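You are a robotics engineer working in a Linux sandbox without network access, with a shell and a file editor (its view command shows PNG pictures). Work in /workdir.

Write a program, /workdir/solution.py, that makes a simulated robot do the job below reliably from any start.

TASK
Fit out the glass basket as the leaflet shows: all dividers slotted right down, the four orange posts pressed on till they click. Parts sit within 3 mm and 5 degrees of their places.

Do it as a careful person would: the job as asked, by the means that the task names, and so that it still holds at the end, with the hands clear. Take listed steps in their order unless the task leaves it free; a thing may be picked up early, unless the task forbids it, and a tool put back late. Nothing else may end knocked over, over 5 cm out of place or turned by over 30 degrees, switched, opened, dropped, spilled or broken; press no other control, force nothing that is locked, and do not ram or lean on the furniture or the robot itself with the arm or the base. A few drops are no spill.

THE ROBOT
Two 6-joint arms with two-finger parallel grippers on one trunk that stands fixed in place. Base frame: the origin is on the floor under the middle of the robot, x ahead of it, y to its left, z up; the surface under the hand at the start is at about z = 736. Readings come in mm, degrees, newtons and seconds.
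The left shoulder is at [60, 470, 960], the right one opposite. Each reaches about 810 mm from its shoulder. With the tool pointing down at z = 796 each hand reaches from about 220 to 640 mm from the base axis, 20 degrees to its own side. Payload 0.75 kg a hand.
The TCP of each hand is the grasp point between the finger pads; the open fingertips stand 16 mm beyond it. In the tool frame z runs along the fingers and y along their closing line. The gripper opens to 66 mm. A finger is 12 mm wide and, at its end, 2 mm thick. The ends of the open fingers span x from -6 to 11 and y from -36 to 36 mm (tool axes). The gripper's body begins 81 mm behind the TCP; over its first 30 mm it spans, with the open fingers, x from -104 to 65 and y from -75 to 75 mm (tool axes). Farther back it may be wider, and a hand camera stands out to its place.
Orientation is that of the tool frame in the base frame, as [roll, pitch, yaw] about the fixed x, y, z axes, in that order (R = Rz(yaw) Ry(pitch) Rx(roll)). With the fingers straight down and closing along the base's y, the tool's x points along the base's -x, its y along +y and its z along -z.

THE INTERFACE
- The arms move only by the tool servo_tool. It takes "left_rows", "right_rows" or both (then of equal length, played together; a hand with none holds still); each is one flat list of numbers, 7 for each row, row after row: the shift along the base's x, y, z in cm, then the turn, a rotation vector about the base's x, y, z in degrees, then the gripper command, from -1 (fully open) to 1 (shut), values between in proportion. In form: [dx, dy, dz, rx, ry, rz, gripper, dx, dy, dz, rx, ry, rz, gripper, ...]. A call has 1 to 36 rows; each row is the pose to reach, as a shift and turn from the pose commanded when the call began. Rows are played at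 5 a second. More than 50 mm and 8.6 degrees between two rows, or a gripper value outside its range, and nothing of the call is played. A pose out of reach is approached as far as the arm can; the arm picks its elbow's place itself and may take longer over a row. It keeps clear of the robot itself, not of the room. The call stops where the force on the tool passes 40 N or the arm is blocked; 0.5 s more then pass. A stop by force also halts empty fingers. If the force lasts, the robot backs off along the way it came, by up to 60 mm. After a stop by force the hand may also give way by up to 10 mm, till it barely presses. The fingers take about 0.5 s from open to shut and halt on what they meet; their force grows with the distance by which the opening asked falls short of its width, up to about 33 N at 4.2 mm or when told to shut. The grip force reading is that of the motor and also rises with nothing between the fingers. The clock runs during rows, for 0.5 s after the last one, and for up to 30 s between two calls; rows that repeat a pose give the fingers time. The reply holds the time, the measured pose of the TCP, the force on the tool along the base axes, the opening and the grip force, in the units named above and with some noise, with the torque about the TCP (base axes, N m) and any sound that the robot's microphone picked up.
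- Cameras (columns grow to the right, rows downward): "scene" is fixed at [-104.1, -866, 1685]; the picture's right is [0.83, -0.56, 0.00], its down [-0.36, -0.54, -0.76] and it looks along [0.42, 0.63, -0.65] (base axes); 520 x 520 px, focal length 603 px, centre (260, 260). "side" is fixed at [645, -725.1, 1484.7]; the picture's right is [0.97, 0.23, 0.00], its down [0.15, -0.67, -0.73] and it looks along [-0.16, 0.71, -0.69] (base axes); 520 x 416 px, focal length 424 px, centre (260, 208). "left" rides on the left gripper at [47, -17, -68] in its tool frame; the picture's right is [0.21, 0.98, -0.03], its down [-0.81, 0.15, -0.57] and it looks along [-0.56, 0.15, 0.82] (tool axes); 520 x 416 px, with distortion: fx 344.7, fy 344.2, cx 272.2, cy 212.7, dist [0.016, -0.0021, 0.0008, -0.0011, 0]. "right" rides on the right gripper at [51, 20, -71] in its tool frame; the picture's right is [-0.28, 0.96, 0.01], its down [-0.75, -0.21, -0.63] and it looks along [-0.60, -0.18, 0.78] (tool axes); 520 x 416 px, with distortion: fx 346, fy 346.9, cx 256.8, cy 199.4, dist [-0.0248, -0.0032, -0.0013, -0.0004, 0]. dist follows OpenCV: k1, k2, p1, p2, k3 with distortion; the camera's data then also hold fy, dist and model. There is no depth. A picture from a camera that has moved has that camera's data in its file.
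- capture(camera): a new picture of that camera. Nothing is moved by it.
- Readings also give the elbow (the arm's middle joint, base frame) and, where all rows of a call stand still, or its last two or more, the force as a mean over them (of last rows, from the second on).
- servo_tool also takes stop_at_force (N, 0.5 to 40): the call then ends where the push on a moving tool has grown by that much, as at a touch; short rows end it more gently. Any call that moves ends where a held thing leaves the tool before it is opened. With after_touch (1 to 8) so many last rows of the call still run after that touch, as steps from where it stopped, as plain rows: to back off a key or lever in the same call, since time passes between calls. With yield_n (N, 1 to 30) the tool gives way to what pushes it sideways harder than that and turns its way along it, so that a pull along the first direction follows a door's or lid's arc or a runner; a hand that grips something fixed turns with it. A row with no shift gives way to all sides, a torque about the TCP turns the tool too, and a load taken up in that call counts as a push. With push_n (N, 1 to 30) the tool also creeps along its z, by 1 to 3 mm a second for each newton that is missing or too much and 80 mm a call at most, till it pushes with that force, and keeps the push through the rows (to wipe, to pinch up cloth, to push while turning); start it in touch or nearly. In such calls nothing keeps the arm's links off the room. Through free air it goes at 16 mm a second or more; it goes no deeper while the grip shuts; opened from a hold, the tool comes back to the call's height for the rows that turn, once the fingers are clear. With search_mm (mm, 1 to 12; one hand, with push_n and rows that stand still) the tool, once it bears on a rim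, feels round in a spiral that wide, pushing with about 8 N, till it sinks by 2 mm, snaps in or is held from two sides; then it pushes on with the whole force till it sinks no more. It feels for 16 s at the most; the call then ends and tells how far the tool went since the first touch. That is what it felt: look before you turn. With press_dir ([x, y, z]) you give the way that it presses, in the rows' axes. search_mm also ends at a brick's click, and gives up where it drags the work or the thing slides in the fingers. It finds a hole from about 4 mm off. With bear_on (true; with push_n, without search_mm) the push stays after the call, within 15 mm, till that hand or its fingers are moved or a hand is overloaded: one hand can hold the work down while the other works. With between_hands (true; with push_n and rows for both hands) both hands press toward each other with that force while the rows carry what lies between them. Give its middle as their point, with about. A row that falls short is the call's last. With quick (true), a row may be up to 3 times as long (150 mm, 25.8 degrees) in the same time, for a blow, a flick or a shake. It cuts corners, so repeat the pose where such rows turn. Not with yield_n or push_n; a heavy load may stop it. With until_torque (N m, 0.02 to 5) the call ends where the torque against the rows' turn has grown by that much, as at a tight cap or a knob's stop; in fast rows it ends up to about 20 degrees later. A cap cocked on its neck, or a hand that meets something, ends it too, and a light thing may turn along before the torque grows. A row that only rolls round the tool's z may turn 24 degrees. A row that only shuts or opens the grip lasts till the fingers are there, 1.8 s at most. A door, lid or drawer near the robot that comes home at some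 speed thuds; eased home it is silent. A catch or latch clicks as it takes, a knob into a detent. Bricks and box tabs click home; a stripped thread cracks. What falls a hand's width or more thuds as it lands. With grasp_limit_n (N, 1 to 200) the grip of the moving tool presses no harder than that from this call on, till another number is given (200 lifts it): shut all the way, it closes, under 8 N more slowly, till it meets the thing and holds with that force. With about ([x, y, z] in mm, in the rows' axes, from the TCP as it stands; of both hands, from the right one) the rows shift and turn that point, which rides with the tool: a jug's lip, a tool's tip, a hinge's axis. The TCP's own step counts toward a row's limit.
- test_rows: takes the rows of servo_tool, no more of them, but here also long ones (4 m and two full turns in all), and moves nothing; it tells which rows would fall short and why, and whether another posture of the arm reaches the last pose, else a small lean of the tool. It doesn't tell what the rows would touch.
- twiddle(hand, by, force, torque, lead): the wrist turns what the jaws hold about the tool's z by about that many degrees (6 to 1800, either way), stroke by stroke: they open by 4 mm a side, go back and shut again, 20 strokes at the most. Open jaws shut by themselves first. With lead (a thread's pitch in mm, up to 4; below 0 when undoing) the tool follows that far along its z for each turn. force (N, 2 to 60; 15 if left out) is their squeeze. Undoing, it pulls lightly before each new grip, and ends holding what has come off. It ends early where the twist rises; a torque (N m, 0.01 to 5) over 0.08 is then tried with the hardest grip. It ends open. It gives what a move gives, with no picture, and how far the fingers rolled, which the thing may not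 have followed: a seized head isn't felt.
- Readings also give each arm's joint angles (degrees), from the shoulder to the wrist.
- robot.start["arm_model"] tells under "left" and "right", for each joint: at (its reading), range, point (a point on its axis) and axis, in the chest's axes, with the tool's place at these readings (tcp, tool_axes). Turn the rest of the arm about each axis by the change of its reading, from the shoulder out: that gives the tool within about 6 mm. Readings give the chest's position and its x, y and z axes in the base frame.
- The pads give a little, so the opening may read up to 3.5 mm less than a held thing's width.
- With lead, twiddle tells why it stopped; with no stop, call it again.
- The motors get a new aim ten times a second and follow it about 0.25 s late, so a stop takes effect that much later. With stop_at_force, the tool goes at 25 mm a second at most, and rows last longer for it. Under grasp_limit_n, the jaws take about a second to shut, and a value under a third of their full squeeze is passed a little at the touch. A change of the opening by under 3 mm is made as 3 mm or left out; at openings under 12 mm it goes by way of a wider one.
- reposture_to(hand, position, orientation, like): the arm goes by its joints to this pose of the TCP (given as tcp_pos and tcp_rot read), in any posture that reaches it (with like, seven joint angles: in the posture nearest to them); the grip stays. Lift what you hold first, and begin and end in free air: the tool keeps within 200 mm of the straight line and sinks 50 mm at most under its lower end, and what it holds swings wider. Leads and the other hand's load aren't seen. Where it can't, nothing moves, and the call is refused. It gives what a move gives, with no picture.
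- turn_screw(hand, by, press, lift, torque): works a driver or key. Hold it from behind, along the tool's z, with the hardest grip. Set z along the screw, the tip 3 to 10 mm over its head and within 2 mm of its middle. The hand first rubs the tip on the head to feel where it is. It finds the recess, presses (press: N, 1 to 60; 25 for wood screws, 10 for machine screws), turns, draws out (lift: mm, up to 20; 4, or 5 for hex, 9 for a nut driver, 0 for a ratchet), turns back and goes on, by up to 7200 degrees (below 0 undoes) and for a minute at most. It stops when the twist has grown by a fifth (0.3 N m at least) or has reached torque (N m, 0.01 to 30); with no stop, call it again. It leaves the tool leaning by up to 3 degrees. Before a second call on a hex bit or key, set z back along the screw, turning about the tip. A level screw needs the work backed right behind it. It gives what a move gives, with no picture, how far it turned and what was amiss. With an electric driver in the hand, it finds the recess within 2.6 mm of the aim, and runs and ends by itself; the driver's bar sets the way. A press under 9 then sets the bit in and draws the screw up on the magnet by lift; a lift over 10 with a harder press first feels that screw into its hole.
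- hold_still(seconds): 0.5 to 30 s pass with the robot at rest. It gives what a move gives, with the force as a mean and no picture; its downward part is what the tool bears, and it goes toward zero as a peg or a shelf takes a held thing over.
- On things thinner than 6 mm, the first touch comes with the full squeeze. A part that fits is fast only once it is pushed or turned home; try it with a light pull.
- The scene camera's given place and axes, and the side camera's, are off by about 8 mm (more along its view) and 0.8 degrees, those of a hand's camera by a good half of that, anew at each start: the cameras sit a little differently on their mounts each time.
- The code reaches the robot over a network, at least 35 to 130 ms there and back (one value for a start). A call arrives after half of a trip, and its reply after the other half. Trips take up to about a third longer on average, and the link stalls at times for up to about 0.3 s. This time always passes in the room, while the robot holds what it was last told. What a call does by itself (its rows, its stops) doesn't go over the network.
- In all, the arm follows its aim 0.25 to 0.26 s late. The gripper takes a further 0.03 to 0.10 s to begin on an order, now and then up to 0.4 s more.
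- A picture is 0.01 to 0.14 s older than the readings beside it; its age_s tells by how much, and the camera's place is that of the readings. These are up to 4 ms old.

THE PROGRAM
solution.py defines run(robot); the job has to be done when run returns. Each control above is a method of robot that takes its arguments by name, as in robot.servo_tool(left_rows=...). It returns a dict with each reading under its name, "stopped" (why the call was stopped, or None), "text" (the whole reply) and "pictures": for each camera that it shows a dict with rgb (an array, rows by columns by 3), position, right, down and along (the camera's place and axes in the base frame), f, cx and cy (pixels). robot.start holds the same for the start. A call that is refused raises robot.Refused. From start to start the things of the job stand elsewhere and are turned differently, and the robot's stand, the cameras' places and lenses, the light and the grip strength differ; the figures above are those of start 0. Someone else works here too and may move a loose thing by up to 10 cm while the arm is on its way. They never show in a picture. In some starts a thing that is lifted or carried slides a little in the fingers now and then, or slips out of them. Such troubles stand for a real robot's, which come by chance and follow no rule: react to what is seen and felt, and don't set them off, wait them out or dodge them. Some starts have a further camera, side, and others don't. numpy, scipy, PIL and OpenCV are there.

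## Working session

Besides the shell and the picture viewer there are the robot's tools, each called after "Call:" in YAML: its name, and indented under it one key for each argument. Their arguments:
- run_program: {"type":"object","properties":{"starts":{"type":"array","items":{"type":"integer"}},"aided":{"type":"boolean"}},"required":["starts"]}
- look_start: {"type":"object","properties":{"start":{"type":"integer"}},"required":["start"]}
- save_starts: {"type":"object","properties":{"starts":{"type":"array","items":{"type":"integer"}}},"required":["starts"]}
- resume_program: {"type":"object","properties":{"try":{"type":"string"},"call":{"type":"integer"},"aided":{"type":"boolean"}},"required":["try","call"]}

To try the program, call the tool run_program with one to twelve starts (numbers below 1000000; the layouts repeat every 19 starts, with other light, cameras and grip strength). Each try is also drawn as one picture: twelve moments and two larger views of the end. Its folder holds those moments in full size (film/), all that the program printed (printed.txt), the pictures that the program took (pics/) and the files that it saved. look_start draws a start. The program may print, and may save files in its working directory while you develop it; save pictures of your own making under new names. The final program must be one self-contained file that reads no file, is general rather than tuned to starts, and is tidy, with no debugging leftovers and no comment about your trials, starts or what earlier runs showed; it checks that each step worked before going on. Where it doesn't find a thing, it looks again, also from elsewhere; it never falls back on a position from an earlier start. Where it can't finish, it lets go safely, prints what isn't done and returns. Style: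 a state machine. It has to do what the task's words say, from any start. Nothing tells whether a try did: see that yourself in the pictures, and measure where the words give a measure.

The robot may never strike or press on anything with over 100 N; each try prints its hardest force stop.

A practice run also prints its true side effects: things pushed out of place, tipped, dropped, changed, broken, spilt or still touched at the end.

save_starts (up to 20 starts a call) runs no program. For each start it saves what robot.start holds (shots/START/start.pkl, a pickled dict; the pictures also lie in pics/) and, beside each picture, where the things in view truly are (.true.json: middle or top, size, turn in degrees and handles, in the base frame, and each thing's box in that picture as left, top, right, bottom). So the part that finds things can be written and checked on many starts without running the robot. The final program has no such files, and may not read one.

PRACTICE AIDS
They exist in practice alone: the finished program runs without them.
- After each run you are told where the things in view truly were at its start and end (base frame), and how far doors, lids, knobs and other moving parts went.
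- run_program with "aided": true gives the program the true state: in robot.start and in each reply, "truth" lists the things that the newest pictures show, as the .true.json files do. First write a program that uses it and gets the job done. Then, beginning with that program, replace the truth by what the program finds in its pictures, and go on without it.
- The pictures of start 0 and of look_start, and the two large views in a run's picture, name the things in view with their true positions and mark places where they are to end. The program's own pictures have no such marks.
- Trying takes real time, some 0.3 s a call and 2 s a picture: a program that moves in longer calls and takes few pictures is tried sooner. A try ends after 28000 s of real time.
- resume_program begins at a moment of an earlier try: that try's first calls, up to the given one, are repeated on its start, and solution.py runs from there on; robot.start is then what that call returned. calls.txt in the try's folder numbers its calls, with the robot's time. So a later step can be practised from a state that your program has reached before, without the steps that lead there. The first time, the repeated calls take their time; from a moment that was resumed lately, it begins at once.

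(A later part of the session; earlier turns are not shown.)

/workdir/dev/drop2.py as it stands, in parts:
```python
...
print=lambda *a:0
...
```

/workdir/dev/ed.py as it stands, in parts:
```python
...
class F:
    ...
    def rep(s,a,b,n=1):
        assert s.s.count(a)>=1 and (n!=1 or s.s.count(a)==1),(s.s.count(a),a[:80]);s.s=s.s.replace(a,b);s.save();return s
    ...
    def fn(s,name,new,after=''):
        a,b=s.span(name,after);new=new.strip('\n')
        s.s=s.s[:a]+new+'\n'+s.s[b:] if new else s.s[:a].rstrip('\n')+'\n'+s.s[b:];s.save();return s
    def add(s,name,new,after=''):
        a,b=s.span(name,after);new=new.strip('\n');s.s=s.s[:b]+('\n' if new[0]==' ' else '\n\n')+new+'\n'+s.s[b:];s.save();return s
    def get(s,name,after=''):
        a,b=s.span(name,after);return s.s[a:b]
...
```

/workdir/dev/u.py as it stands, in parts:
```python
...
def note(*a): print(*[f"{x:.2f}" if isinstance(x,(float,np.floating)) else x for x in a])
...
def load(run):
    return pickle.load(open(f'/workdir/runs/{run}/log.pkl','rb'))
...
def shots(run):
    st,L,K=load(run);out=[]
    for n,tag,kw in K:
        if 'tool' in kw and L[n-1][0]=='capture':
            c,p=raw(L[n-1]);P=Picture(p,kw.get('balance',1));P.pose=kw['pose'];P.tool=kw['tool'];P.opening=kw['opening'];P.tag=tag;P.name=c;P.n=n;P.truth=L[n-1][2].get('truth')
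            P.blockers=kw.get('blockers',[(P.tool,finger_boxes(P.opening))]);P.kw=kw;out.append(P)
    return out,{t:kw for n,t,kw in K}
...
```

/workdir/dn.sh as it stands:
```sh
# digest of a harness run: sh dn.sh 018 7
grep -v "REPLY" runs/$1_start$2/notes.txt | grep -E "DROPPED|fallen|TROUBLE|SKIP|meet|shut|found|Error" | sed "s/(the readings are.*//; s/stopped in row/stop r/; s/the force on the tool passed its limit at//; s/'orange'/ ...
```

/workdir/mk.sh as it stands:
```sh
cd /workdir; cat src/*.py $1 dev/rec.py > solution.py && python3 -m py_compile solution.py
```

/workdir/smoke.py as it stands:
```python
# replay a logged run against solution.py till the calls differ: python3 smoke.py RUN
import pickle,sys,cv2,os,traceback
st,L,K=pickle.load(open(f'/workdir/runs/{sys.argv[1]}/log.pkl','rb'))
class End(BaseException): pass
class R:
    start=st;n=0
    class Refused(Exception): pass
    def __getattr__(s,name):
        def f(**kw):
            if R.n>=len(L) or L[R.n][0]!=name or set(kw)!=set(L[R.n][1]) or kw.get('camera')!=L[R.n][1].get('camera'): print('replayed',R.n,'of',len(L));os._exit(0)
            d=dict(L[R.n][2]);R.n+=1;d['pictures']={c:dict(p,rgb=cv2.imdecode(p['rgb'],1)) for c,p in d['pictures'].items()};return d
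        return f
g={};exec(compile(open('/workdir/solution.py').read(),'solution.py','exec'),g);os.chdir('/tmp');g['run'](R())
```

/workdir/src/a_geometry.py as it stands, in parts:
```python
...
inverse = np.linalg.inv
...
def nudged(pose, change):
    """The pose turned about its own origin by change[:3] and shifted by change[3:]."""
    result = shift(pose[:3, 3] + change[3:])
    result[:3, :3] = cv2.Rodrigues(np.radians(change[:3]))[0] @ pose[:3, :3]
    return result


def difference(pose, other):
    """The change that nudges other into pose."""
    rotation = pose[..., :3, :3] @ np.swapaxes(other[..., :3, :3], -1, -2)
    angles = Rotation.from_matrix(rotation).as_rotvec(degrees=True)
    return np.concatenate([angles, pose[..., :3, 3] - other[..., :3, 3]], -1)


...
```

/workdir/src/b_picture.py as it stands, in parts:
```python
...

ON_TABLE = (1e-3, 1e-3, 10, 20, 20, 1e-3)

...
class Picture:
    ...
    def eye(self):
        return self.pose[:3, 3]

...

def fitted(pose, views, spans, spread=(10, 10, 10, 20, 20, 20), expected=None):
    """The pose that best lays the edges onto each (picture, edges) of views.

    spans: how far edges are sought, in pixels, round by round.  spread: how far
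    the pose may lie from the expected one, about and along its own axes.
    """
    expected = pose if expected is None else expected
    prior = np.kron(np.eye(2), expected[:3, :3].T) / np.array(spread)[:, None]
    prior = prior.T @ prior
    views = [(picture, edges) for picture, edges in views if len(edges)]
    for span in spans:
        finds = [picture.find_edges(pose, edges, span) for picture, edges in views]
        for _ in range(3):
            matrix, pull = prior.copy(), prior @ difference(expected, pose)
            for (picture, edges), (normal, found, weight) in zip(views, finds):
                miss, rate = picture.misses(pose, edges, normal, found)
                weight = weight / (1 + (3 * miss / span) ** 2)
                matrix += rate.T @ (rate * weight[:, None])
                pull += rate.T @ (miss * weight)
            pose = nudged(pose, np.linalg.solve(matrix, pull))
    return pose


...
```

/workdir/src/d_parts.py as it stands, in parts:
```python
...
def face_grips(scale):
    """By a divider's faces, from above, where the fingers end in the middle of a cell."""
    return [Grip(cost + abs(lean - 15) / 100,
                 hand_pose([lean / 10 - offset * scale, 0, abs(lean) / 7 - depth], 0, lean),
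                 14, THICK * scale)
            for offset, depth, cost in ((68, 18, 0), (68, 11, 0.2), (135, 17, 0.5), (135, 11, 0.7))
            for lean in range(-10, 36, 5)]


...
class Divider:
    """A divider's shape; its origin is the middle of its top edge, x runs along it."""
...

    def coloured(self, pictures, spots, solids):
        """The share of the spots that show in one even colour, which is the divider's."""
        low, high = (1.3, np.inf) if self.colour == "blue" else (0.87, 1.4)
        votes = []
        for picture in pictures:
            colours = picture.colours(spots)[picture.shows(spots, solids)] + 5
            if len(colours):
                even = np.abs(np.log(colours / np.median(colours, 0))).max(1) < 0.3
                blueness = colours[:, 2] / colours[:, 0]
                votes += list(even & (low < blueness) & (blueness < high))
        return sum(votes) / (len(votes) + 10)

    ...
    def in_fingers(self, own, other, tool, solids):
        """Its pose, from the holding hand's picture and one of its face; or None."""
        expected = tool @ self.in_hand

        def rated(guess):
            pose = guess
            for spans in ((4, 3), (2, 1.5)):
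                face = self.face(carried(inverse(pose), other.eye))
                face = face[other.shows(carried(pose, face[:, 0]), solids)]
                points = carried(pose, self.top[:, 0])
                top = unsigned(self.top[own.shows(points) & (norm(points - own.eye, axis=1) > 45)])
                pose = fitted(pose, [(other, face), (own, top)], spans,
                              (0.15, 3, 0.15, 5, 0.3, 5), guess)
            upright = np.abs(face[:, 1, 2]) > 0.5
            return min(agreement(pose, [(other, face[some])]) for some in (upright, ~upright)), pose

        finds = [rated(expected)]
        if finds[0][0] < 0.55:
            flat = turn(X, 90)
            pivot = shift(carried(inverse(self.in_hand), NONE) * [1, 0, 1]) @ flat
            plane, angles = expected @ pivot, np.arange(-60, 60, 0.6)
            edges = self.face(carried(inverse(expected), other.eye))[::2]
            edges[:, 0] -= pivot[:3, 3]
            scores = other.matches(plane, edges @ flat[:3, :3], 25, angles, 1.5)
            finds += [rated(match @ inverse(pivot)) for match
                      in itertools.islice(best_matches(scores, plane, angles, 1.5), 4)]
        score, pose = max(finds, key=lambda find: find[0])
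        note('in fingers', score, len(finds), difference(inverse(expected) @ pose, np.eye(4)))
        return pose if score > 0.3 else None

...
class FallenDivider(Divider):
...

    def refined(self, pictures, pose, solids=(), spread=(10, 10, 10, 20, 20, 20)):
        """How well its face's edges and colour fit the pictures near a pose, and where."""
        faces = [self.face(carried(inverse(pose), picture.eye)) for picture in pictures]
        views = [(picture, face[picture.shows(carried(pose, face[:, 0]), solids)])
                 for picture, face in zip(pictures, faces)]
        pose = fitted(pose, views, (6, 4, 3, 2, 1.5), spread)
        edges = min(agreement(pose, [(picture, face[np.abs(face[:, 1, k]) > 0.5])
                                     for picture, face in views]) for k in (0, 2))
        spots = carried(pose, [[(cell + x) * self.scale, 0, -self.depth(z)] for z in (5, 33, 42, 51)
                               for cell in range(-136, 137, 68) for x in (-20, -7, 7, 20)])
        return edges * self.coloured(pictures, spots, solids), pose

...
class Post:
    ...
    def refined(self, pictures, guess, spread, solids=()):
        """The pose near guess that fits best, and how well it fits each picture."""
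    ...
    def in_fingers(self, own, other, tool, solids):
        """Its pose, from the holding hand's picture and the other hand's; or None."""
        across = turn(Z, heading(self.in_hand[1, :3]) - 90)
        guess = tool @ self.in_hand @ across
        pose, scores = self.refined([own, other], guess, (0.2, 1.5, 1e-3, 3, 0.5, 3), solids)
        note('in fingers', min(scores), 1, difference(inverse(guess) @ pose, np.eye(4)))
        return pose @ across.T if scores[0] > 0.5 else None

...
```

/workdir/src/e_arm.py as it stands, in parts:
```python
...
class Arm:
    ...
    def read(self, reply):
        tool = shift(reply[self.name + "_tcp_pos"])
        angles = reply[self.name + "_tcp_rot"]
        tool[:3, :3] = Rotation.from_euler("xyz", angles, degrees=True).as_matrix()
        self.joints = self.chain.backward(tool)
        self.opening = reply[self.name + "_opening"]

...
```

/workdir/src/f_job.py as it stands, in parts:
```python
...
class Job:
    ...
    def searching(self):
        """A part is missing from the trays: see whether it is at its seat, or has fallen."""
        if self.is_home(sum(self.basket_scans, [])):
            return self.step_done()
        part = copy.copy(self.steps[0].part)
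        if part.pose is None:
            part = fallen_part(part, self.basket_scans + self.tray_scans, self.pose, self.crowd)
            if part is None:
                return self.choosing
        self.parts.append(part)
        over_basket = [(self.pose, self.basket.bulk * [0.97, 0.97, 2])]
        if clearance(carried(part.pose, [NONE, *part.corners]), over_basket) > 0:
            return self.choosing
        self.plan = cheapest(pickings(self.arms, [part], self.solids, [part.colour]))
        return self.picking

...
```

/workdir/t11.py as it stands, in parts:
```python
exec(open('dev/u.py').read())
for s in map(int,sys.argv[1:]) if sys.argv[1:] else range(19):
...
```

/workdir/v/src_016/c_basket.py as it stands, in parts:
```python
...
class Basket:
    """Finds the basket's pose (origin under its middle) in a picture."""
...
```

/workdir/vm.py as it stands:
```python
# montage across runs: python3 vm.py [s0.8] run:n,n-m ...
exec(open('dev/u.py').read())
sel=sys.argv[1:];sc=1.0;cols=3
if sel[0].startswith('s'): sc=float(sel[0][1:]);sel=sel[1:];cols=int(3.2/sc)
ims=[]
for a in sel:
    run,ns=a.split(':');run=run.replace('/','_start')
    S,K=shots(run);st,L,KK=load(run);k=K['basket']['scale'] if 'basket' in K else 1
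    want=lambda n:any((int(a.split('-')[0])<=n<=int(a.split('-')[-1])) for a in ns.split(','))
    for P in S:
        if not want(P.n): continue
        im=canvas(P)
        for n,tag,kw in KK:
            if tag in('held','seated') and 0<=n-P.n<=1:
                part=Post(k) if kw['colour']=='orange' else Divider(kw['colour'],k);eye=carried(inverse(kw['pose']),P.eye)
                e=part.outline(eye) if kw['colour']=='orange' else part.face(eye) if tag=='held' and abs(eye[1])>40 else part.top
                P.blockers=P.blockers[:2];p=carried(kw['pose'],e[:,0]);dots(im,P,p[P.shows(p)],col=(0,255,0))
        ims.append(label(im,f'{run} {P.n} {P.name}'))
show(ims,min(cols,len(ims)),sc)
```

```bash
cd /workdir && for s in 7 14 16 8; do echo == $s; sh dn.sh 018 $s; done
```

```text
== 7
[57] found [ggggoobbbboo]
[94] DROPPED grey [457.99 373.21 147.3]
[133] found [gggoobbbboo]
[197] DROPPED grey [461.12 314.05 146.0]
[236] found [obbbboo]
[236] fallen 0.78 [463.46 294.8 19.1 ] [ 0.0 -0.9 0.4] 95.30
[240] fallen followed 0.59 [ 0.03 0.0 0.2 -0.0 0.7 0.2]
[244] shut 60.70 [-0.21 -0.3 0.0 0.4 -0.3 1.8]
[246] meet [450. 40. 973.67] 0.00 [ 65.4 -0. -15.8] -15.0 55.1 0.1 0
[255] shut 3.40 [-0.02 0.0 -0. 0.4 0.8 0.0]
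[283] shut 3.40 [-0.06 -0.1 0.2 -0.3 -0.9 -0.1]
[308] shut 3.40 [ 0.18 0.1 0.2 0.5 0.6 -0.0]
[333] shut 3.40 [-0.06 0.0 0.0 0.8 0.7 0.5]
[358] shut 3.40 [-0.07 0.0 -0.1 0.1 -0.5 -1.2 ]
[360] meet [400. 0. 973.67] 0.60 [130.4 -0. -13.4] -25.0 30.7 0 0
[368] shut 3.40 [ 0.19 0.2 0.0 -0.8 0.2 -2.4]
[386] TROUBLE choosing a part is missing 
[425] found [ooo]
[425] fallen 0.88 [554.53 387.9 16.2] [-1. -0.0 0.0] 131.51
[433] shut 20.90 [-0.23 -0.1 0.4 1.2 0.3 -0.3]
[461] shut 20.60 [-0.2 0.16 0.0 -0.5 -0.0 -0.2 ]
[484] fallen followed 0.96 [ 0. -0. 0.06 -0.1 0.9 0.0]
[489] shut 20.20 [-0.53 -0.7 0.1 3.3 -0.6 7.3 ]
[516] shut 20.60 [ 0.01 0.1 0.1 0.6 0.4 -0.6]
[521] DROPPED orange [ 351.62 -326.88 113.1]
[560] found [o]
== 14
[57] found [bggboobggboo]
[97] DROPPED grey [500.36 269.43 192.6]
[136] found [bboobggboo]
[136] fallen 0.57 [500.97 271.4 37.3] [0.0 0. 1. ] -179.95
[161] TROUBLE choosing a part is missing 
[200] found [bbgoobgboo]
[211] DROPPED grey [ 478.4 -307.67 171.87]
[250] found [bgboobgboo]
[274] TROUBLE choosing no part is in reach for the grey divider 4 from the left 
[313] found [bbooboo]
[313] fallen 0.43 [502.36 269.0 40.8] [ 0.0 -0.0 1. ] 107.69
[313] TROUBLE choosing no part is in reach for the grey divider 4 from the left 
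[351] found [bgbooboo]
[351] TROUBLE choosing no part is in reach for the grey divider 4 from the left 
[389] found [bbooboo]
[389] fallen 0.43 [847.11 104.6 81.6] [ 0.1 0.7 -0.6 ] 29.12
[389] TROUBLE choosing no part is in reach for the grey divider 4 from the left 
[427] found [bbooboo]
[427] fallen 0.60 [501.5 271.51 37.1] [0.0 0. 1. ] 177.91
[427] TROUBLE choosing no part is in reach for the grey divider 4 from the left 
[427] SKIP grey divider 4 from the left
[465] found [bbgooboo]
[465] fallen 0.82 [ 463.07 -454.6 14.2] [-0.0 -0.9 -0.2] -89.47
[498] TROUBLE picking something is in the way 
[537] found [bgooboo]
[537] fallen 0.87 [ 463.13 -454.7 14.0] [-0.0 -0.9 -0.2] -89.49
[590] fallen followed 0.60 [-0.02 0.0 -0.0 0.0 0.2 -0.9]
[598] shut 56.40 [ 0.01 0.4 -0.1 -1.8 1.0 0.4]
[600] meet [400. 0. 962.35] 1.39 [-123.5 0. -12. ] 35.0 56.7 0 0
[608] shut 0.00 [-0.05 0.0 0. -0.2 0.3 1.2]
[608] TROUBLE handing_over the fingers missed the part 
[621] meet [400. 0. 962.35] 1.38 [-123.5 0. -12. ] 35.0 56.1 0 0
[631] shut 3.60 [ 0.29 -0.6 -0.0 0.3 0.5 -1.0]
[659] shut 19.60 [-0.46 -0.2 0.2 1.7 -0.2 0.3]
[684] shut 19.60 [ 0.25 -0.2 -0.0 1.1 0.7 -0.3 ]
[689] DROPPED orange [ 593.07 -346.3 85.08]
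[729] found [ooo]
[766] DROPPED orange [349.27 373.47 112.4]
[805] found [oo]
[844] DROPPED orange [ 353.52 -318.82 86.9]
[884] found [o]
== 16
[57] found [bggboobggboo]
[71] DROPPED grey [396.72 289.79 172.4]
[110] found [bgbgoobggboo]
[153] DROPPED grey [387.86 346.9 171.37]
[192] found [bboobggboo]
[192] fallen 0.63 [381.95 374.4 22.7] [-0.0 0.8 0.5] 99.51
[245] fallen followed 0.43 [ 0. 0.02 -0. -0.3 -0.0 1.7]
[252] shut 60.00 [ 0.27 -0.3 -0.1 0.6 -0.3 0.8]
[254] meet [450. 40. 977.68] 0.00 [-64.3 0. -15.8] 15.0 53.0 0.1 0
[267] shut 3.20 [ 0.28 -0.2 0.1 1.8 -1. 1.5]
[292] shut 3.30 [ 0.05 0.0 0.2 -0.7 1.2 -1.2]
[297] DROPPED blue [ 505.74 -262.44 147.2 ]
[336] found [bboobboo]
[422] TROUBLE picking the part is no longer where it was 
[461] found [oooo]
[461] fallen 0.86 [402.64 264.6 20.1] [-0. 0.8 0.5 ] -81.20
[465] fallen followed 0.35 [ 0.02 -0.0 -0.0 0.0 -0.2 -2.0]
[472] shut 0.00 [-0.73 -0.4 0.5 3.1 -0.8 5.0]
[472] TROUBLE picking the fingers missed the part 
[512] found [oooo]
[512] fallen 0.86 [410.19 261.1 19.1 ] [-0. -0.8 0.4] -80.56
[516] fallen followed 0.36 [ 0.01 0.0 -0.0 -0.1 -0.2 -1.4]
[523] shut 60.00 [-0.1 -0.09 -0.1 -0.1 0.0 0.6]
[525] meet [350. 0. 977.68] -2.09 [-129.3 0. -14.8] 15.0 54.4 0 0
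[535] shut 3.40 [-0.05 0.2 -0.0 0.3 -0.4 -1.6]
[537] meet [400. 0. 977.68] 1.42 [127.3 -0. -12. ] -35.0 127.1 0 0
[549] shut 3.30 [-0.2 0.16 -0.2 -0.0 0.1 -0.0]
[580] shut 20.40 [-0.04 0.3 0.0 -0.7 0.1 -0.6]
[585] DROPPED orange [519.45 340.87 124.8]
[624] found [oooo]
[694] DROPPED orange [293.56 294.27 131.6]
[733] found [o]
[733] fallen 0.85 [270.58 328.2 17.6] [-1. -0. 0.0] 123.41
[762] TROUBLE pressing the part has not entered its seat 
[793] TROUBLE choosing no part is in reach for the near right post 
[832] found []
[832] fallen 0.83 [270.49 328.4 15.7] [-1. -0. 0.0] 123.08
[832] TROUBLE choosing no part is in reach for the near right post 
[870] found []
[870] fallen 0.85 [270.99 327.3 15.8] [-1. -0. -0.0] 123.24
[870] TROUBLE choosing no part is in reach for the near right post 
[908] found []
[908] fallen 0.83 [270.8 328.33 17.5] [-1. 0.0 0.0] 123.26
[908] TROUBLE choosing no part is in reach for the near right post 
[946] found []
[946] fallen 0.88 [269.92 328.9 16.0] [-1. -0. 0.0] 123.21
[946] TROUBLE choosing no part is in reach for the near right post 
[946] SKIP near right post
[984] found []
== 8
[57] found [ggggoobbbboo]
[69] DROPPED grey [431.16 467.27 156.8]
[108] found [gggobbbboo]
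[108] fallen 0.72 [429.13 458.8 22.0] [-0. -0.7 0.6] -83.84
[118] TROUBLE picking the fingers missed the part 
[159] found [gggoobbbbo]
[159] fallen 0.68 [429.61 456.7 22.9 ] [-0. 0.7 0.6] -83.38
[169] TROUBLE picking the fingers missed the part 
[210] found [ggobbbboo]
[210] fallen 0.72 [438.32 361.4 23.2] [-0. -0.8 0.5] 96.64
[217] TROUBLE picking stop r 1 (left hand): 41 N 
[256] found [ggobbbboo]
[256] fallen 0.78 [430.59 454.4 22.2 ] [-0. 0.7 0.6] -83.28
[266] TROUBLE picking the fingers missed the part 
[266] SKIP grey divider 1 from the left
[307] found [ggobbbboo]
[307] fallen 0.72 [756.75 104.4 129.0] [ 0.0 -0.8 -0.5] 3.45
[314] TROUBLE picking stop r 1 (left hand): 45 N 
[353] found [ggoobbbbo]
[353] fallen 0.78 [433.09 451.2 22.3 ] [ 0. -0.7 0.6] -82.99
[361] TROUBLE picking something is in the way 
[400] found [ggobbbboo]
[400] fallen 0.73 [446.35 355.5 22.8] [ 0. -0.8 0.6] 96.98
[410] TROUBLE picking something is in the way 
[449] found [ggobbbboo]
[449] fallen 0.73 [452.63 354.7 20. ] [-0. 0.7 0.6] 97.20
[458] TROUBLE picking something is in the way 
[458] SKIP grey divider 2 from the left
[498] found [ggobbbboo]
[508] TROUBLE picking something is in the way 
[548] found [bbbbo]
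[548] fallen 0.85 [466.1 382.37 61.9] [0. 1. 0.0] 106.80
[552] fallen followed 0.43 [-0.01 0.0 0.0 -0.0 -0.2 -0.3]
[560] shut 54.50 [ 0.07 -0.1 0.0 -0.5 2.3 3.8]
[562] meet [400. -40. 965.35] -1.94 [-121.8 0. -14.8] 15.0 46.7 0 0
[567] TROUBLE handing_over the right arm fell short 
[572] TROUBLE recovering stop r 17 (left hand): the held thing left the tool; the commanded pose is 
[611] found [ggobbbboo]
[619] TROUBLE picking stop r 5 (left hand): 49 N 
[619] SKIP grey divider 3 from the left
[658] found [ggobbbboo]
[669] shut 2.90 [ 0.11 -0.1 -0.2 0.5 0.4 2.1]
[697] shut 2.90 [-0.02 0.2 0.1 -0.2 0.3 -0.7]
[730] shut 2.90 [ 0.34 -0.4 -0.3 1.7 1.0 1.0]
[743] TROUBLE slotting the part has not entered its seat 
[770] TROUBLE slotting the part has not entered its seat 
[798] TROUBLE slotting the part has not entered its seat 
[823] TROUBLE slotting the part has not entered its seat 
[848] TROUBLE slotting the part has not entered its seat 
[861] meet [400. 0. 965.35] 0.60 [120.8 -0. -13.4] -25.0 33.5 0 0
[875] shut 2.90 [-0.38 -0.2 0.0 -0.3 -0.1 0.5 ]
[890] TROUBLE slotting the part has not entered its seat 
[917] TROUBLE slotting the part has not entered its seat 
```

```bash
cd /workdir && grep -E "^\[(56[0-9])\]" runs/018_start8/notes.txt | cut -c1-150;  grep -E "^\[(60[0-9]|62[1-9])\]" runs/018_start14/notes.txt | grep fingers | cut -c1-150; grep -h -A1 "meet" runs/018_start{7,16}/notes.txt | grep fingers; grep -E "^\[(75[0-9]|76[0-2])\]" runs/018_start16/notes.txt | cut -c1-150; python3 vm.py s0.8 018/8:565-566 018/14:603-604,625-626 018/16:528-529,541-542 018/7:249-250
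```

```text
[560] shut 54.50 [ 0.07 -0.18  0.07 -0.5   2.38  3.88]
[562] carry strain 4.03
[562] meet [400.   -40.   965.35] -1.94 [-121.82    0.    -14.86] 15.00 46.77 0 0
[566] in fingers 0.51 5 [ -0.01  59.71  -0.03  10.37   0.06 -15.44]
[567] REPLY {'right hand out of reach, approached as far as the arm can': 'row 9 (row 9: joint 5 at its end (1 is at the shoulder); short by 7.0 mm an
[567] TROUBLE handing_over the right arm fell short 
[604] in fingers 0.34 5 [-0.   47.09  0.01 30.92 -0.02 -0.13]
[608] TROUBLE handing_over the fingers missed the part 
[626] in fingers 0.53 5 [ -0.19 -47.15   0.32 -22.87   0.13 -23.26]
[251] in fingers 0.72 1 [ 0.06 -0.07  0.1  -0.47  0.1  -0.18]
[364] in fingers 0.78 1 [ 0.03 -0.23 -0.01  1.22 -0.09 -0.4 ]
[259] in fingers 0.35 5 [-0.01  0.22  0.01 -0.34 -0.04  0.2 ]
[529] in fingers 0.76 1 [-0.35 -0.13 -0.05 -0.1  -0.25  1.13]
[542] in fingers 0.72 1 [ 0.09 -0.05  0.04  0.89  0.38  0.16]
[751] over peg [ 0.13 -0.28 -0.03  0.58 -0.48  0.21]
[754] in fingers 0.89 1 [ 0.01  0.22  0.   -0.19 -0.03  0.15]
[754] basket [0.09 0.92 0.11]
[754] entry [0.77 1.63] -0.38 -0.28
[755] press 22 [3.7, 8.5, 23.8]
[758] in fingers 0.88 1 [-0.01 -0.69 -0.   -0.27 -0.63  1.04]
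[758] basket [-0.08  2.14  0.22]
[758] entry [3.16 2.71] -1.10 -0.62
[759] press 34 [5.2, 8.5, 28.1]
[762] in fingers 0.88 1 [-0.04 -0.63  0.    0.36 -0.17  0.26]
[762] basket [ 0.01 -0.08  0.12]
[762] entry [2.27 3.37] 1.61 2.19
[762] TROUBLE pressing the part has not entered its seat 
```

View /workdir/v/a.png

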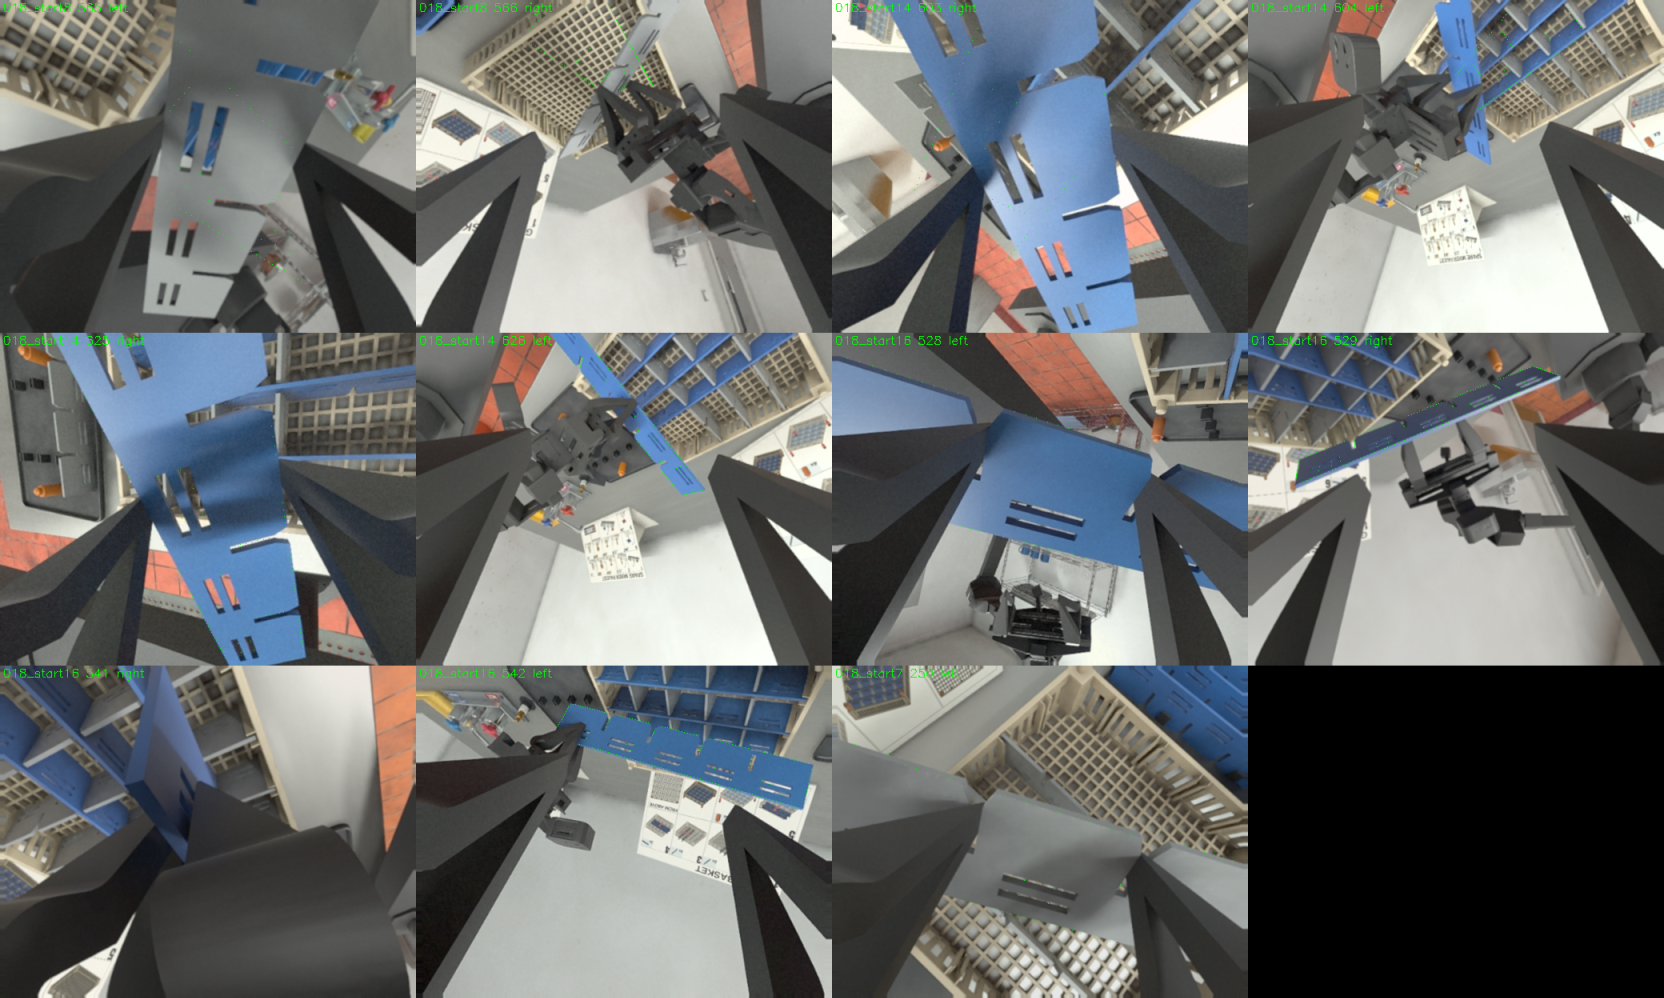

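```bash
cd /workdir && cat > /tmp/e.py <<'EOF'
exec(open('/workdir/dev/ed.py').read())
d=F('d')
depth=d.get('depth');ref=d.get('refined')
d.fn('depth','');d.fn('refined','')
ref=ref.replace("(6, 4, 3, 2, 1.5)","(*first, 6, 4, 3, 2, 1.5)").replace("def refined(self, pictures, pose, solids=(), spread=(10, 10, 10, 20, 20, 20)):","def refined(self, pictures, pose, solids=(), spread=FREE, first=()):")
d.add('coloured',depth+'\n'+ref)
F('b').rep("spread=(10, 10, 10, 20, 20, 20), expected","spread=FREE, expected").rep("ON_TABLE = (1e-3, 1e-3, 10, 20, 20, 1e-3)","FREE, ON_TABLE = (10, 10, 10, 20, 20, 20), (1e-3, 1e-3, 10, 20, 20, 1e-3)")
d.rep('''        expected = tool @ self.in_hand

''','''        expected = tool @ self.in_hand
        if abs(self.in_hand[1, 1]) < 0.5:           # held by its edges
            score, pose = self.refined([own, other], expected, solids, (1,) * 6, (14, 10))
            note('in fingers', score, 0, difference(inverse(expected) @ pose, np.eye(4)))
            return pose if score > 0.15 else None

''')
d.rep('''            for offset, depth, cost in ((68, 18, 0), (68, 11, 0.2), (135, 17, 0.5), (135, 11, 0.7))
''','''            for offset, depth, cost in ((68, 18, 0), (68, 11, 0.2), (68, 1, 1.5),
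                                        (135, 17, 0.5), (135, 11, 0.7), (135, 1, 2.5))
''')
f=F('f')
f.rep('''over_basket) > 0:
            return self.choosing
''','''over_basket) > 0:
            return self.searching if self.missing else self.choosing
''')
EOF
python3 /tmp/e.py; sed -n '/^class FallenDivider/,/def sightings/p' src/d_parts.py; cat > t29.py <<'EOF'
exec(open('dev/u.py').read())
for a in sys.argv[1:]:
    run,n=a.split(':');n=int(n);run=run.replace('/','_start')
    S,K=shots(run);st,L,KK=load(run);k=K['basket']['scale'];own,other=[P for P in S if P.n<=n][-2:]
    kw=[kw for m,t,kw in KK if t=='held' and m==n][0]
    l=[l for l in open(f'runs/{run}/notes.txt') if l.startswith(f'[{n}] in fingers')][0];dlt=np.array(l.split('[')[2].strip(']\n').split(),float)
    exp=kw['pose']@inverse(nudged(np.eye(4),dlt));D=Divider(kw['colour'],k);D.in_hand=inverse(own.tool)@exp
    print(a,end=' ');D.in_fingers(own,other,own.tool,[(kw['basket'],Basket(k).boxes)])
EOF
python3 t29.py 018/8:566 018/14:604 018/7:251 018/16:259 018/16:529 017/12:490; cp /tmp/a.txt /tmp/a0.txt; python3 t11.py > /tmp/a.txt; diff <(sed 's/ [0-9]*s$//' /tmp/a0.txt) <(sed 's/ [0-9]*s$//' /tmp/a.txt); grep -o "([-0-9]*)" /tmp/a.txt | sort | uniq -c
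```

```text
class FallenDivider(Divider):
    """A divider that lies or leans anyhow; it may be taken by its edges, too."""

    fallen = True

    def __init__(self, colour, scale):
        super().__init__(colour, scale)
        self.picks = self.puts + width_grips(scale) + tab_grips(scale, self.depth(47))

    def sightings(self, pictures, table, solids):
018/8:566 in fingers 0.41 0 [ 0.74 -0.07  0.1  -0.28 -1.12  0.04]
018/14:604 in fingers 0.50 0 [ 2.28 -0.17  0.65 -0.83 -1.8  -0.09]
018/7:251 in fingers 0.42 0 [ 0.47  0.14  0.14 -0.4   0.11  0.02]
018/16:259 in fingers 0.34 0 [-5.16  1.89 -1.58 -0.06 -1.06 -1.94]
018/16:529 in fingers 0.55 0 [-0.94 -0.26  0.01 -0.38 -0.14  1.03]
017/12:490 in fingers 0.38 0 [ 0.27  0.07 -0.24 -0.   -0.03  0.1 ]
      2 (2)
      1 (3)
```

```bash
cd /workdir && sh mk.sh && timeout 400 python3 -u smoke.py 016_start102; tail -1 /tmp/notes.txt; sh mk.sh dev/drop2.py; sed -i 's#/DROPPED/{f=0}#/DROPPED/{f=0} /shut (3|2\\.9)/{f=0}#' dn.sh
```

```text
[396] real 36.16 cpu 42.92
```

Call:
run_program:
  starts: [8,4,15,1]
  aided: true

```text
start 8: the program ran to its end; ended at 1398 s after 852 calls; force stops 0; side effects: none; picture: runs/019_start8/film.png
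truly, at the start (base frame, mm): beige glass basket middle [496.0, 93.0, 775.0], turned -94.0 degrees; grey divider middle [429.0, 470.0, 767.0], turned 7.0 degrees; blue divider middle [474.0, -150.0, 767.0], turned 178.0 degrees; grey divider middle [429.0, 438.0, 767.0], turned -174.0 degrees; blue divider middle [474.0, -213.0, 767.0], turned 176.0 degrees; grey divider middle [435.0, 388.0, 767.0], turned -174.0 degrees; blue divider middle [470.0, -263.0, 767.0], turned 176.0 degrees; grey divider middle [439.0, 350.0, 767.0], turned -177.0 degrees; blue divider middle [467.0, -313.0, 767.0], turned 176.0 degrees; orange stacking post middle [317.0, 401.0, 761.0], turned 54.0 degrees; orange stacking post middle [356.0, -230.0, 761.0], turned 162.0 degrees; orange stacking post middle [547.0, 426.0, 761.0], turned -105.0 degrees; orange stacking post middle [588.0, -246.0, 761.0], turned 84.0 degrees; black drain tray middle [472.0, -238.0, 746.0], turned -94.0 degrees; black drain tray middle [432.0, 413.0, 746.0], turned -84.0 degrees
truly, at the end (base frame, mm): beige glass basket middle [497.0, 93.0, 775.0], turned -94.0 degrees; grey divider middle [504.0, 186.0, 771.0], turned -4.0 degrees; blue divider middle [404.0, 100.0, 771.0], turned -94.0 degrees; grey divider middle [500.0, 124.0, 771.0], turned 176.0 degrees; blue divider middle [467.0, 96.0, 771.0], turned -94.0 degrees; grey divider middle [495.0, 62.0, 771.0], turned 176.0 degrees; blue divider middle [591.0, 87.0, 771.0], turned -94.0 degrees; grey divider middle [491.0, 0.0, 771.0], turned 176.0 degrees; blue divider middle [529.0, 91.0, 771.0], turned -94.0 degrees; orange stacking post middle [657.0, 231.0, 823.0], turned 109.0 degrees; orange stacking post middle [338.0, -45.0, 823.0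], turned -143.0 degrees; orange stacking post middle [636.0, -66.0, 823.0], turned 63.0 degrees; black drain tray middle [432.0, 413.0, 746.0], turned -84.0 degrees; black drain tray middle [473.0, -231.0, 746.0], turned -95.0 degrees; new white cartridge middle [579.0, -403.0, 772.0], turned -85.0 degrees; red cross handle middle [609.0, -524.0, 830.0], turned -85.0 degrees

start 4: the program ran to its end; ended at 1852 s after 1053 calls; force stops 0; side effects: glassrack post2 was dropped, not set down; picture: runs/019_start4/film.png
truly, at the start (base frame, mm): beige glass basket middle [437.0, 17.0, 790.0], turned -84.0 degrees; grey divider middle [475.0, -218.0, 781.0], turned -176.0 degrees; blue divider middle [479.0, -251.0, 781.0], turned 7.0 degrees; grey divider middle [484.0, -325.0, 781.0], turned 4.0 degrees; blue divider middle [420.0, 384.0, 781.0], turned -5.0 degrees; grey divider middle [424.0, 451.0, 781.0], turned -4.0 degrees; blue divider middle [488.0, -379.0, 781.0], turned 5.0 degrees; grey divider middle [410.0, 276.0, 781.0], turned 174.0 degrees; blue divider middle [415.0, 330.0, 781.0], turned -5.0 degrees; orange stacking post middle [305.0, 367.0, 775.0], turned -11.0 degrees; orange stacking post middle [344.0, -309.0, 775.0], turned -87.0 degrees; orange stacking post middle [542.0, 344.0, 775.0], turned 167.0 degrees; orange stacking post middle [602.0, -282.0, 775.0], turned 1.0 degrees; black drain tray middle [482.0, -298.0, 759.0], turned -85.0 degrees; new white cartridge middle [590.0, -474.0, 784.0], turned -85.0 degrees; red cross handle middle [622.0, -595.0, 842.0], turned -85.0 degrees
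truly, at the end (base frame, mm): beige glass basket middle [437.0, 17.0, 790.0], turned -84.0 degrees; grey divider middle [434.0, 50.0, 785.0], turned -174.0 degrees; blue divider middle [537.0, 26.0, 785.0], turned 96.0 degrees; grey divider middle [440.0, -17.0, 785.0], turned 6.0 degrees; blue divider middle [471.0, 20.0, 785.0], turned -84.0 degrees; grey divider middle [426.0, 444.0, 771.0], turned -6.0 degrees; blue divider middle [337.0, 7.0, 785.0], turned 96.0 degrees; grey divider middle [427.0, 117.0, 785.0], turned -174.0 degrees; blue divider middle [404.0, 13.0, 785.0], turned -84.0 degrees; orange stacking post middle [581.0, 193.0, 843.0], turned 57.0 degrees; orange stacking post middle [261.0, 161.0, 843.0], turned 11.0 degrees; orange stacking post middle [527.0, 251.0, 762.0], turned 41.0 degrees; orange stacking post middle [613.0, -127.0, 843.0], turned -20.0 degrees; black drain tray middle [419.0, 353.0, 759.0], turned -96.0 degrees; black drain tray middle [481.0, -306.0, 759.0], turned -84.0 degrees; new white cartridge middle [590.0, -474.0, 784.0], turned -85.0 degrees

start 15: the program ran to its end; ended at 1780 s after 994 calls; force stops 0; side effects: none; picture: runs/019_start15/film.png
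truly, at the start (base frame, mm): beige glass basket middle [477.0, 148.0, 780.0], turned -80.0 degrees; grey divider middle [371.0, 530.0, 772.0], turned -178.0 degrees; blue divider middle [512.0, -128.0, 772.0], turned -164.0 degrees; grey divider middle [381.0, 477.0, 772.0], turned -170.0 degrees; blue divider middle [535.0, -196.0, 772.0], turned -166.0 degrees; grey divider middle [390.0, 425.0, 772.0], turned -170.0 degrees; blue divider middle [548.0, -248.0, 772.0], turned -166.0 degrees; grey divider middle [401.0, 359.0, 772.0], turned -169.0 degrees; blue divider middle [564.0, -316.0, 772.0], turned -170.0 degrees; orange stacking post middle [264.0, 428.0, 766.0], turned 106.0 degrees; orange stacking post middle [421.0, -253.0, 766.0], turned 144.0 degrees; orange stacking post middle [493.0, 470.0, 766.0], turned -28.0 degrees; orange stacking post middle [662.0, -191.0, 766.0], turned 34.0 degrees; black drain tray middle [541.0, -222.0, 750.0], turned -76.0 degrees; black drain tray middle [385.0, 451.0, 750.0], turned -80.0 degrees
truly, at the end (base frame, mm): beige glass basket middle [469.0, 147.0, 780.0], turned -80.0 degrees; grey divider middle [487.0, 49.0, 776.0], turned -170.0 degrees; blue divider middle [371.0, 131.0, 776.0], turned -80.0 degrees; grey divider middle [452.0, 246.0, 776.0], turned -170.0 degrees; blue divider middle [437.0, 142.0, 776.0], turned -80.0 degrees; grey divider middle [464.0, 180.0, 776.0], turned -170.0 degrees; blue divider middle [503.0, 153.0, 776.0], turned -80.0 degrees; grey divider middle [475.0, 115.0, 776.0], turned -170.0 degrees; blue divider middle [568.0, 164.0, 776.0], turned -80.0 degrees; orange stacking post middle [284.0, 277.0, 832.0], turned -140.0 degrees; orange stacking post middle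 [654.0, 17.0, 832.0], turned -155.0 degrees; orange stacking post middle [599.0, 332.0, 832.0], turned -111.0 degrees; orange stacking post middle [701.0, -221.0, 753.0], turned 49.0 degrees; black drain tray middle [387.0, 442.0, 750.0], turned -81.0 degrees; black drain tray middle [553.0, -221.0, 750.0], turned -74.0 degrees; new white cartridge middle [687.0, -348.0, 775.0], turned -77.0 degrees

start 1: the program ran to its end; ended at 1576 s after 844 calls; force stops 1, the hardest at 40 N; side effects: glassrack low3 was dropped, not set down; picture: runs/019_start1/film.png
truly, at the start (base frame, mm): beige glass basket middle [532.0, -30.0, 789.0], turned -105.0 degrees; grey divider middle [570.0, 358.0, 781.0], turned 164.0 degrees; blue divider middle [542.0, 261.0, 781.0], turned 165.0 degrees; grey divider middle [556.0, 310.0, 781.0], turned 164.0 degrees; blue divider middle [414.0, -303.0, 781.0], turned 175.0 degrees; grey divider middle [416.0, -267.0, 781.0], turned -4.0 degrees; blue divider middle [410.0, -353.0, 781.0], turned 175.0 degrees; grey divider middle [529.0, 213.0, 781.0], turned 164.0 degrees; blue divider middle [406.0, -403.0, 781.0], turned 175.0 degrees; orange stacking post middle [438.0, 317.0, 775.0], turned 41.0 degrees; orange stacking post middle [313.0, -318.0, 775.0], turned 29.0 degrees; orange stacking post middle [661.0, 254.0, 775.0], turned 21.0 degrees; orange stacking post middle [542.0, -339.0, 775.0], turned -31.0 degrees; black drain tray middle [412.0, -328.0, 760.0], turned -95.0 degrees
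truly, at the end (base frame, mm): beige glass basket middle [524.0, -26.0, 789.0], turned -106.0 degrees; grey divider middle [550.0, 64.0, 785.0], turned 164.0 degrees; blue divider middle [434.0, -1.0, 785.0], turned 74.0 degrees; grey divider middle [533.0, 4.0, 785.0], turned 164.0 degrees; blue divider middle [614.0, -51.0, 785.0], turned 74.0 degrees; grey divider middle [433.0, -274.0, 767.0], turned -4.0 degrees; blue divider middle [494.0, -17.0, 785.0], turned -106.0 degrees; grey divider middle [516.0, -56.0, 785.0], turned 164.0 degrees; blue divider middle [554.0, -34.0, 785.0], turned -106.0 degrees; orange stacking post middle [708.0, 77.0, 838.0], turned -21.0 degrees; orange stacking post middle [339.0, -129.0, 838.0], turned 137.0 degrees; orange stacking post middle [421.0, 158.0, 838.0], turned 126.0 degrees; orange stacking post middle [627.0, -211.0, 838.0], turned 19.0 degrees; black drain tray middle [429.0, -330.0, 760.0], turned -94.0 degrees; new white cartridge middle [465.0, -577.0, 786.0], turned -102.0 degrees; black drain tray middle [550.0, 287.0, 760.0], turned -106.0 degrees
```

```bash
cd /workdir && for s in 8 4 15 1; do echo == $s; sh dn.sh 019 $s | grep -v -E "found|meet|shut (3\.|2\.9|19|20|21)" | sed 's/TROUBLE choosing no part is in reach.*/NOREACH/; s/fallen followed \([0-9.]*\).*/ff \1/' | awk '{k=$2 substr($4,1,3); if($2=="fallen"&&k==last)next; if($2=="fallen")last=k; if($2=="NOREACH"&&p=="NOREACH")next; p=$2; print}'; done
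```

```text
== 8
[144] DROPPED grey [441.34 346.95 144.2]
[249] DROPPED blue [ 474.37 -212.31 169.4]
[326] DROPPED blue [ 466.17 -315.01 143.4]
[403] DROPPED blue [409.69 -8.86 223.5]
[442] fallen 0.41 [379.59 11.8 68.4 ] [0.0 1. 0.0] 174.12
[445] ff 0.20
[445] TROUBLE picking the part is no longer where it was 
[486] ff 0.75
[491] shut 54.50 [ 0. 0.22 -0.2 -0.8 -0.0 -0.1]
[543] DROPPED orange [620.93 292.63 119.3]
[582] fallen 0.88 [422.14 274.9 10.1] [-1. 0. 0.] -12.55
[633] NOREACH
[786] SKIP near left post
== 4
[69] DROPPED grey [417.68 449.06 185.7]
[108] fallen 0.46 [415.88 445.6 26.6] [ 0.0 -0.8 0.5] -95.32
[132] TROUBLE choosing a part is missing 
[198] TROUBLE choosing a part is missing 
[264] TROUBLE choosing a part is missing 
[303] fallen 0.41 [ 734.97 -112.9 145.4] [-0.2 0.8 -0.4] -17.98
[303] NOREACH
[341] fallen 0.38 [416.78 444.4 26.3] [ 0. -0.8 0.5] -95.67
[341] NOREACH
[417] SKIP grey divider 4 from the left
[468] DROPPED blue [ 477.27 -382.6 187.58]
[536] TROUBLE picking the part is no longer where it was 
[575] fallen 0.79 [ 466.42 -249.7 19.8] [-0. -0.8 0.4] 95.57
[628] ff 0.70
[636] shut 60.80 [ 0.25 -0.2 -0.3 2.0 0.7 1.6]
[678] DROPPED orange [566.73 256.14 127.4]
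[721] TROUBLE picking the part is no longer where it was 
[760] fallen 0.88 [522.59 253.2 14.9] [-1. 0.0 0.0] 168.45
[845] NOREACH
[973] DROPPED orange [517.37 255.18 96.7]
[1012] fallen 0.87 [519.27 248.9 17.9] [-1. -0.0 0.0] 131.36
[1012] NOREACH
[1012] SKIP near right post
== 15
[69] DROPPED grey [367.85 532.83 186.5]
[108] fallen 0.77 [366.49 511.1 23.7] [-0.0 0.9 -0.4] -81.21
[191] ff 0.65
[195] shut 58.70 [-0.01 -0.1 -0.3 1.7 -0.8 1.5]
[197] TROUBLE picking stop r 5 (left hand): the held thing left the tool; the commanded pose is now 
[241] ff 0.61
[249] shut 58.70 [ 0. 0.02 -0.4 -0.6 -1.3 1.3]
[353] DROPPED blue [ 550.68 -245.79 150.3]
[444] DROPPED blue [ 564.77 -313.28 148.5]
[483] fallen 0.75 [ 568.52 -332.1 18.2] [-0. -0.9 0.3 ] -75.12
[486] ff 0.52
[499] shut 0.00 [-0.54 -0.3 0.4 -0.4 1.2 4.7]
[499] TROUBLE picking the fingers missed the part 
[542] ff 0.45
[546] shut 60.40 [-0.03 -0.6 -0.0 3.3 0.2 4.2 ]
[607] DROPPED orange [492.92 460.58 85.5]
[689] DROPPED orange [ 672.17 -187.29 88.3]
[800] NOREACH
[953] SKIP near right post
== 1
[122] DROPPED grey [525.17 -63.6 197.29]
[174] DROPPED grey [ 415.82 -269.02 143.0]
[213] fallen 0.62 [ 697.95 -140.8 178.3] [-0.1 -0.8 0.4] 147.02
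[213] NOREACH
[327] SKIP grey divider 4 from the left
[406] DROPPED blue [ 410.98 -303.45 143.3]
[496] ff 0.32
[504] shut 25.90 [ 0.67 -1.3 0.4 4.8 3.4 8.6]
[504] TROUBLE picking the fingers missed the part 
[547] ff 0.66
[551] TROUBLE picking stop r 1 (right hand): 40 N 
[594] ff 0.64
[601] shut 56.40 [ 0.37 -0.3 -0. 0.2 0.4 1.3]
[671] DROPPED orange [665.98 248.93 124.5]
[710] fallen 0.89 [646.26 293.5 15.3] [-1. 0.0 0.0] 110.68
[710] fallen 0.88 [ 322.19 -368.0 14.3] [-1. 0.0 0.0] -96.66
[783] ff 0.96
[792] shut 18.90 [-0.48 -1.0 0.3 3.4 -0.2 7.7]
[815] ff 0.93
```

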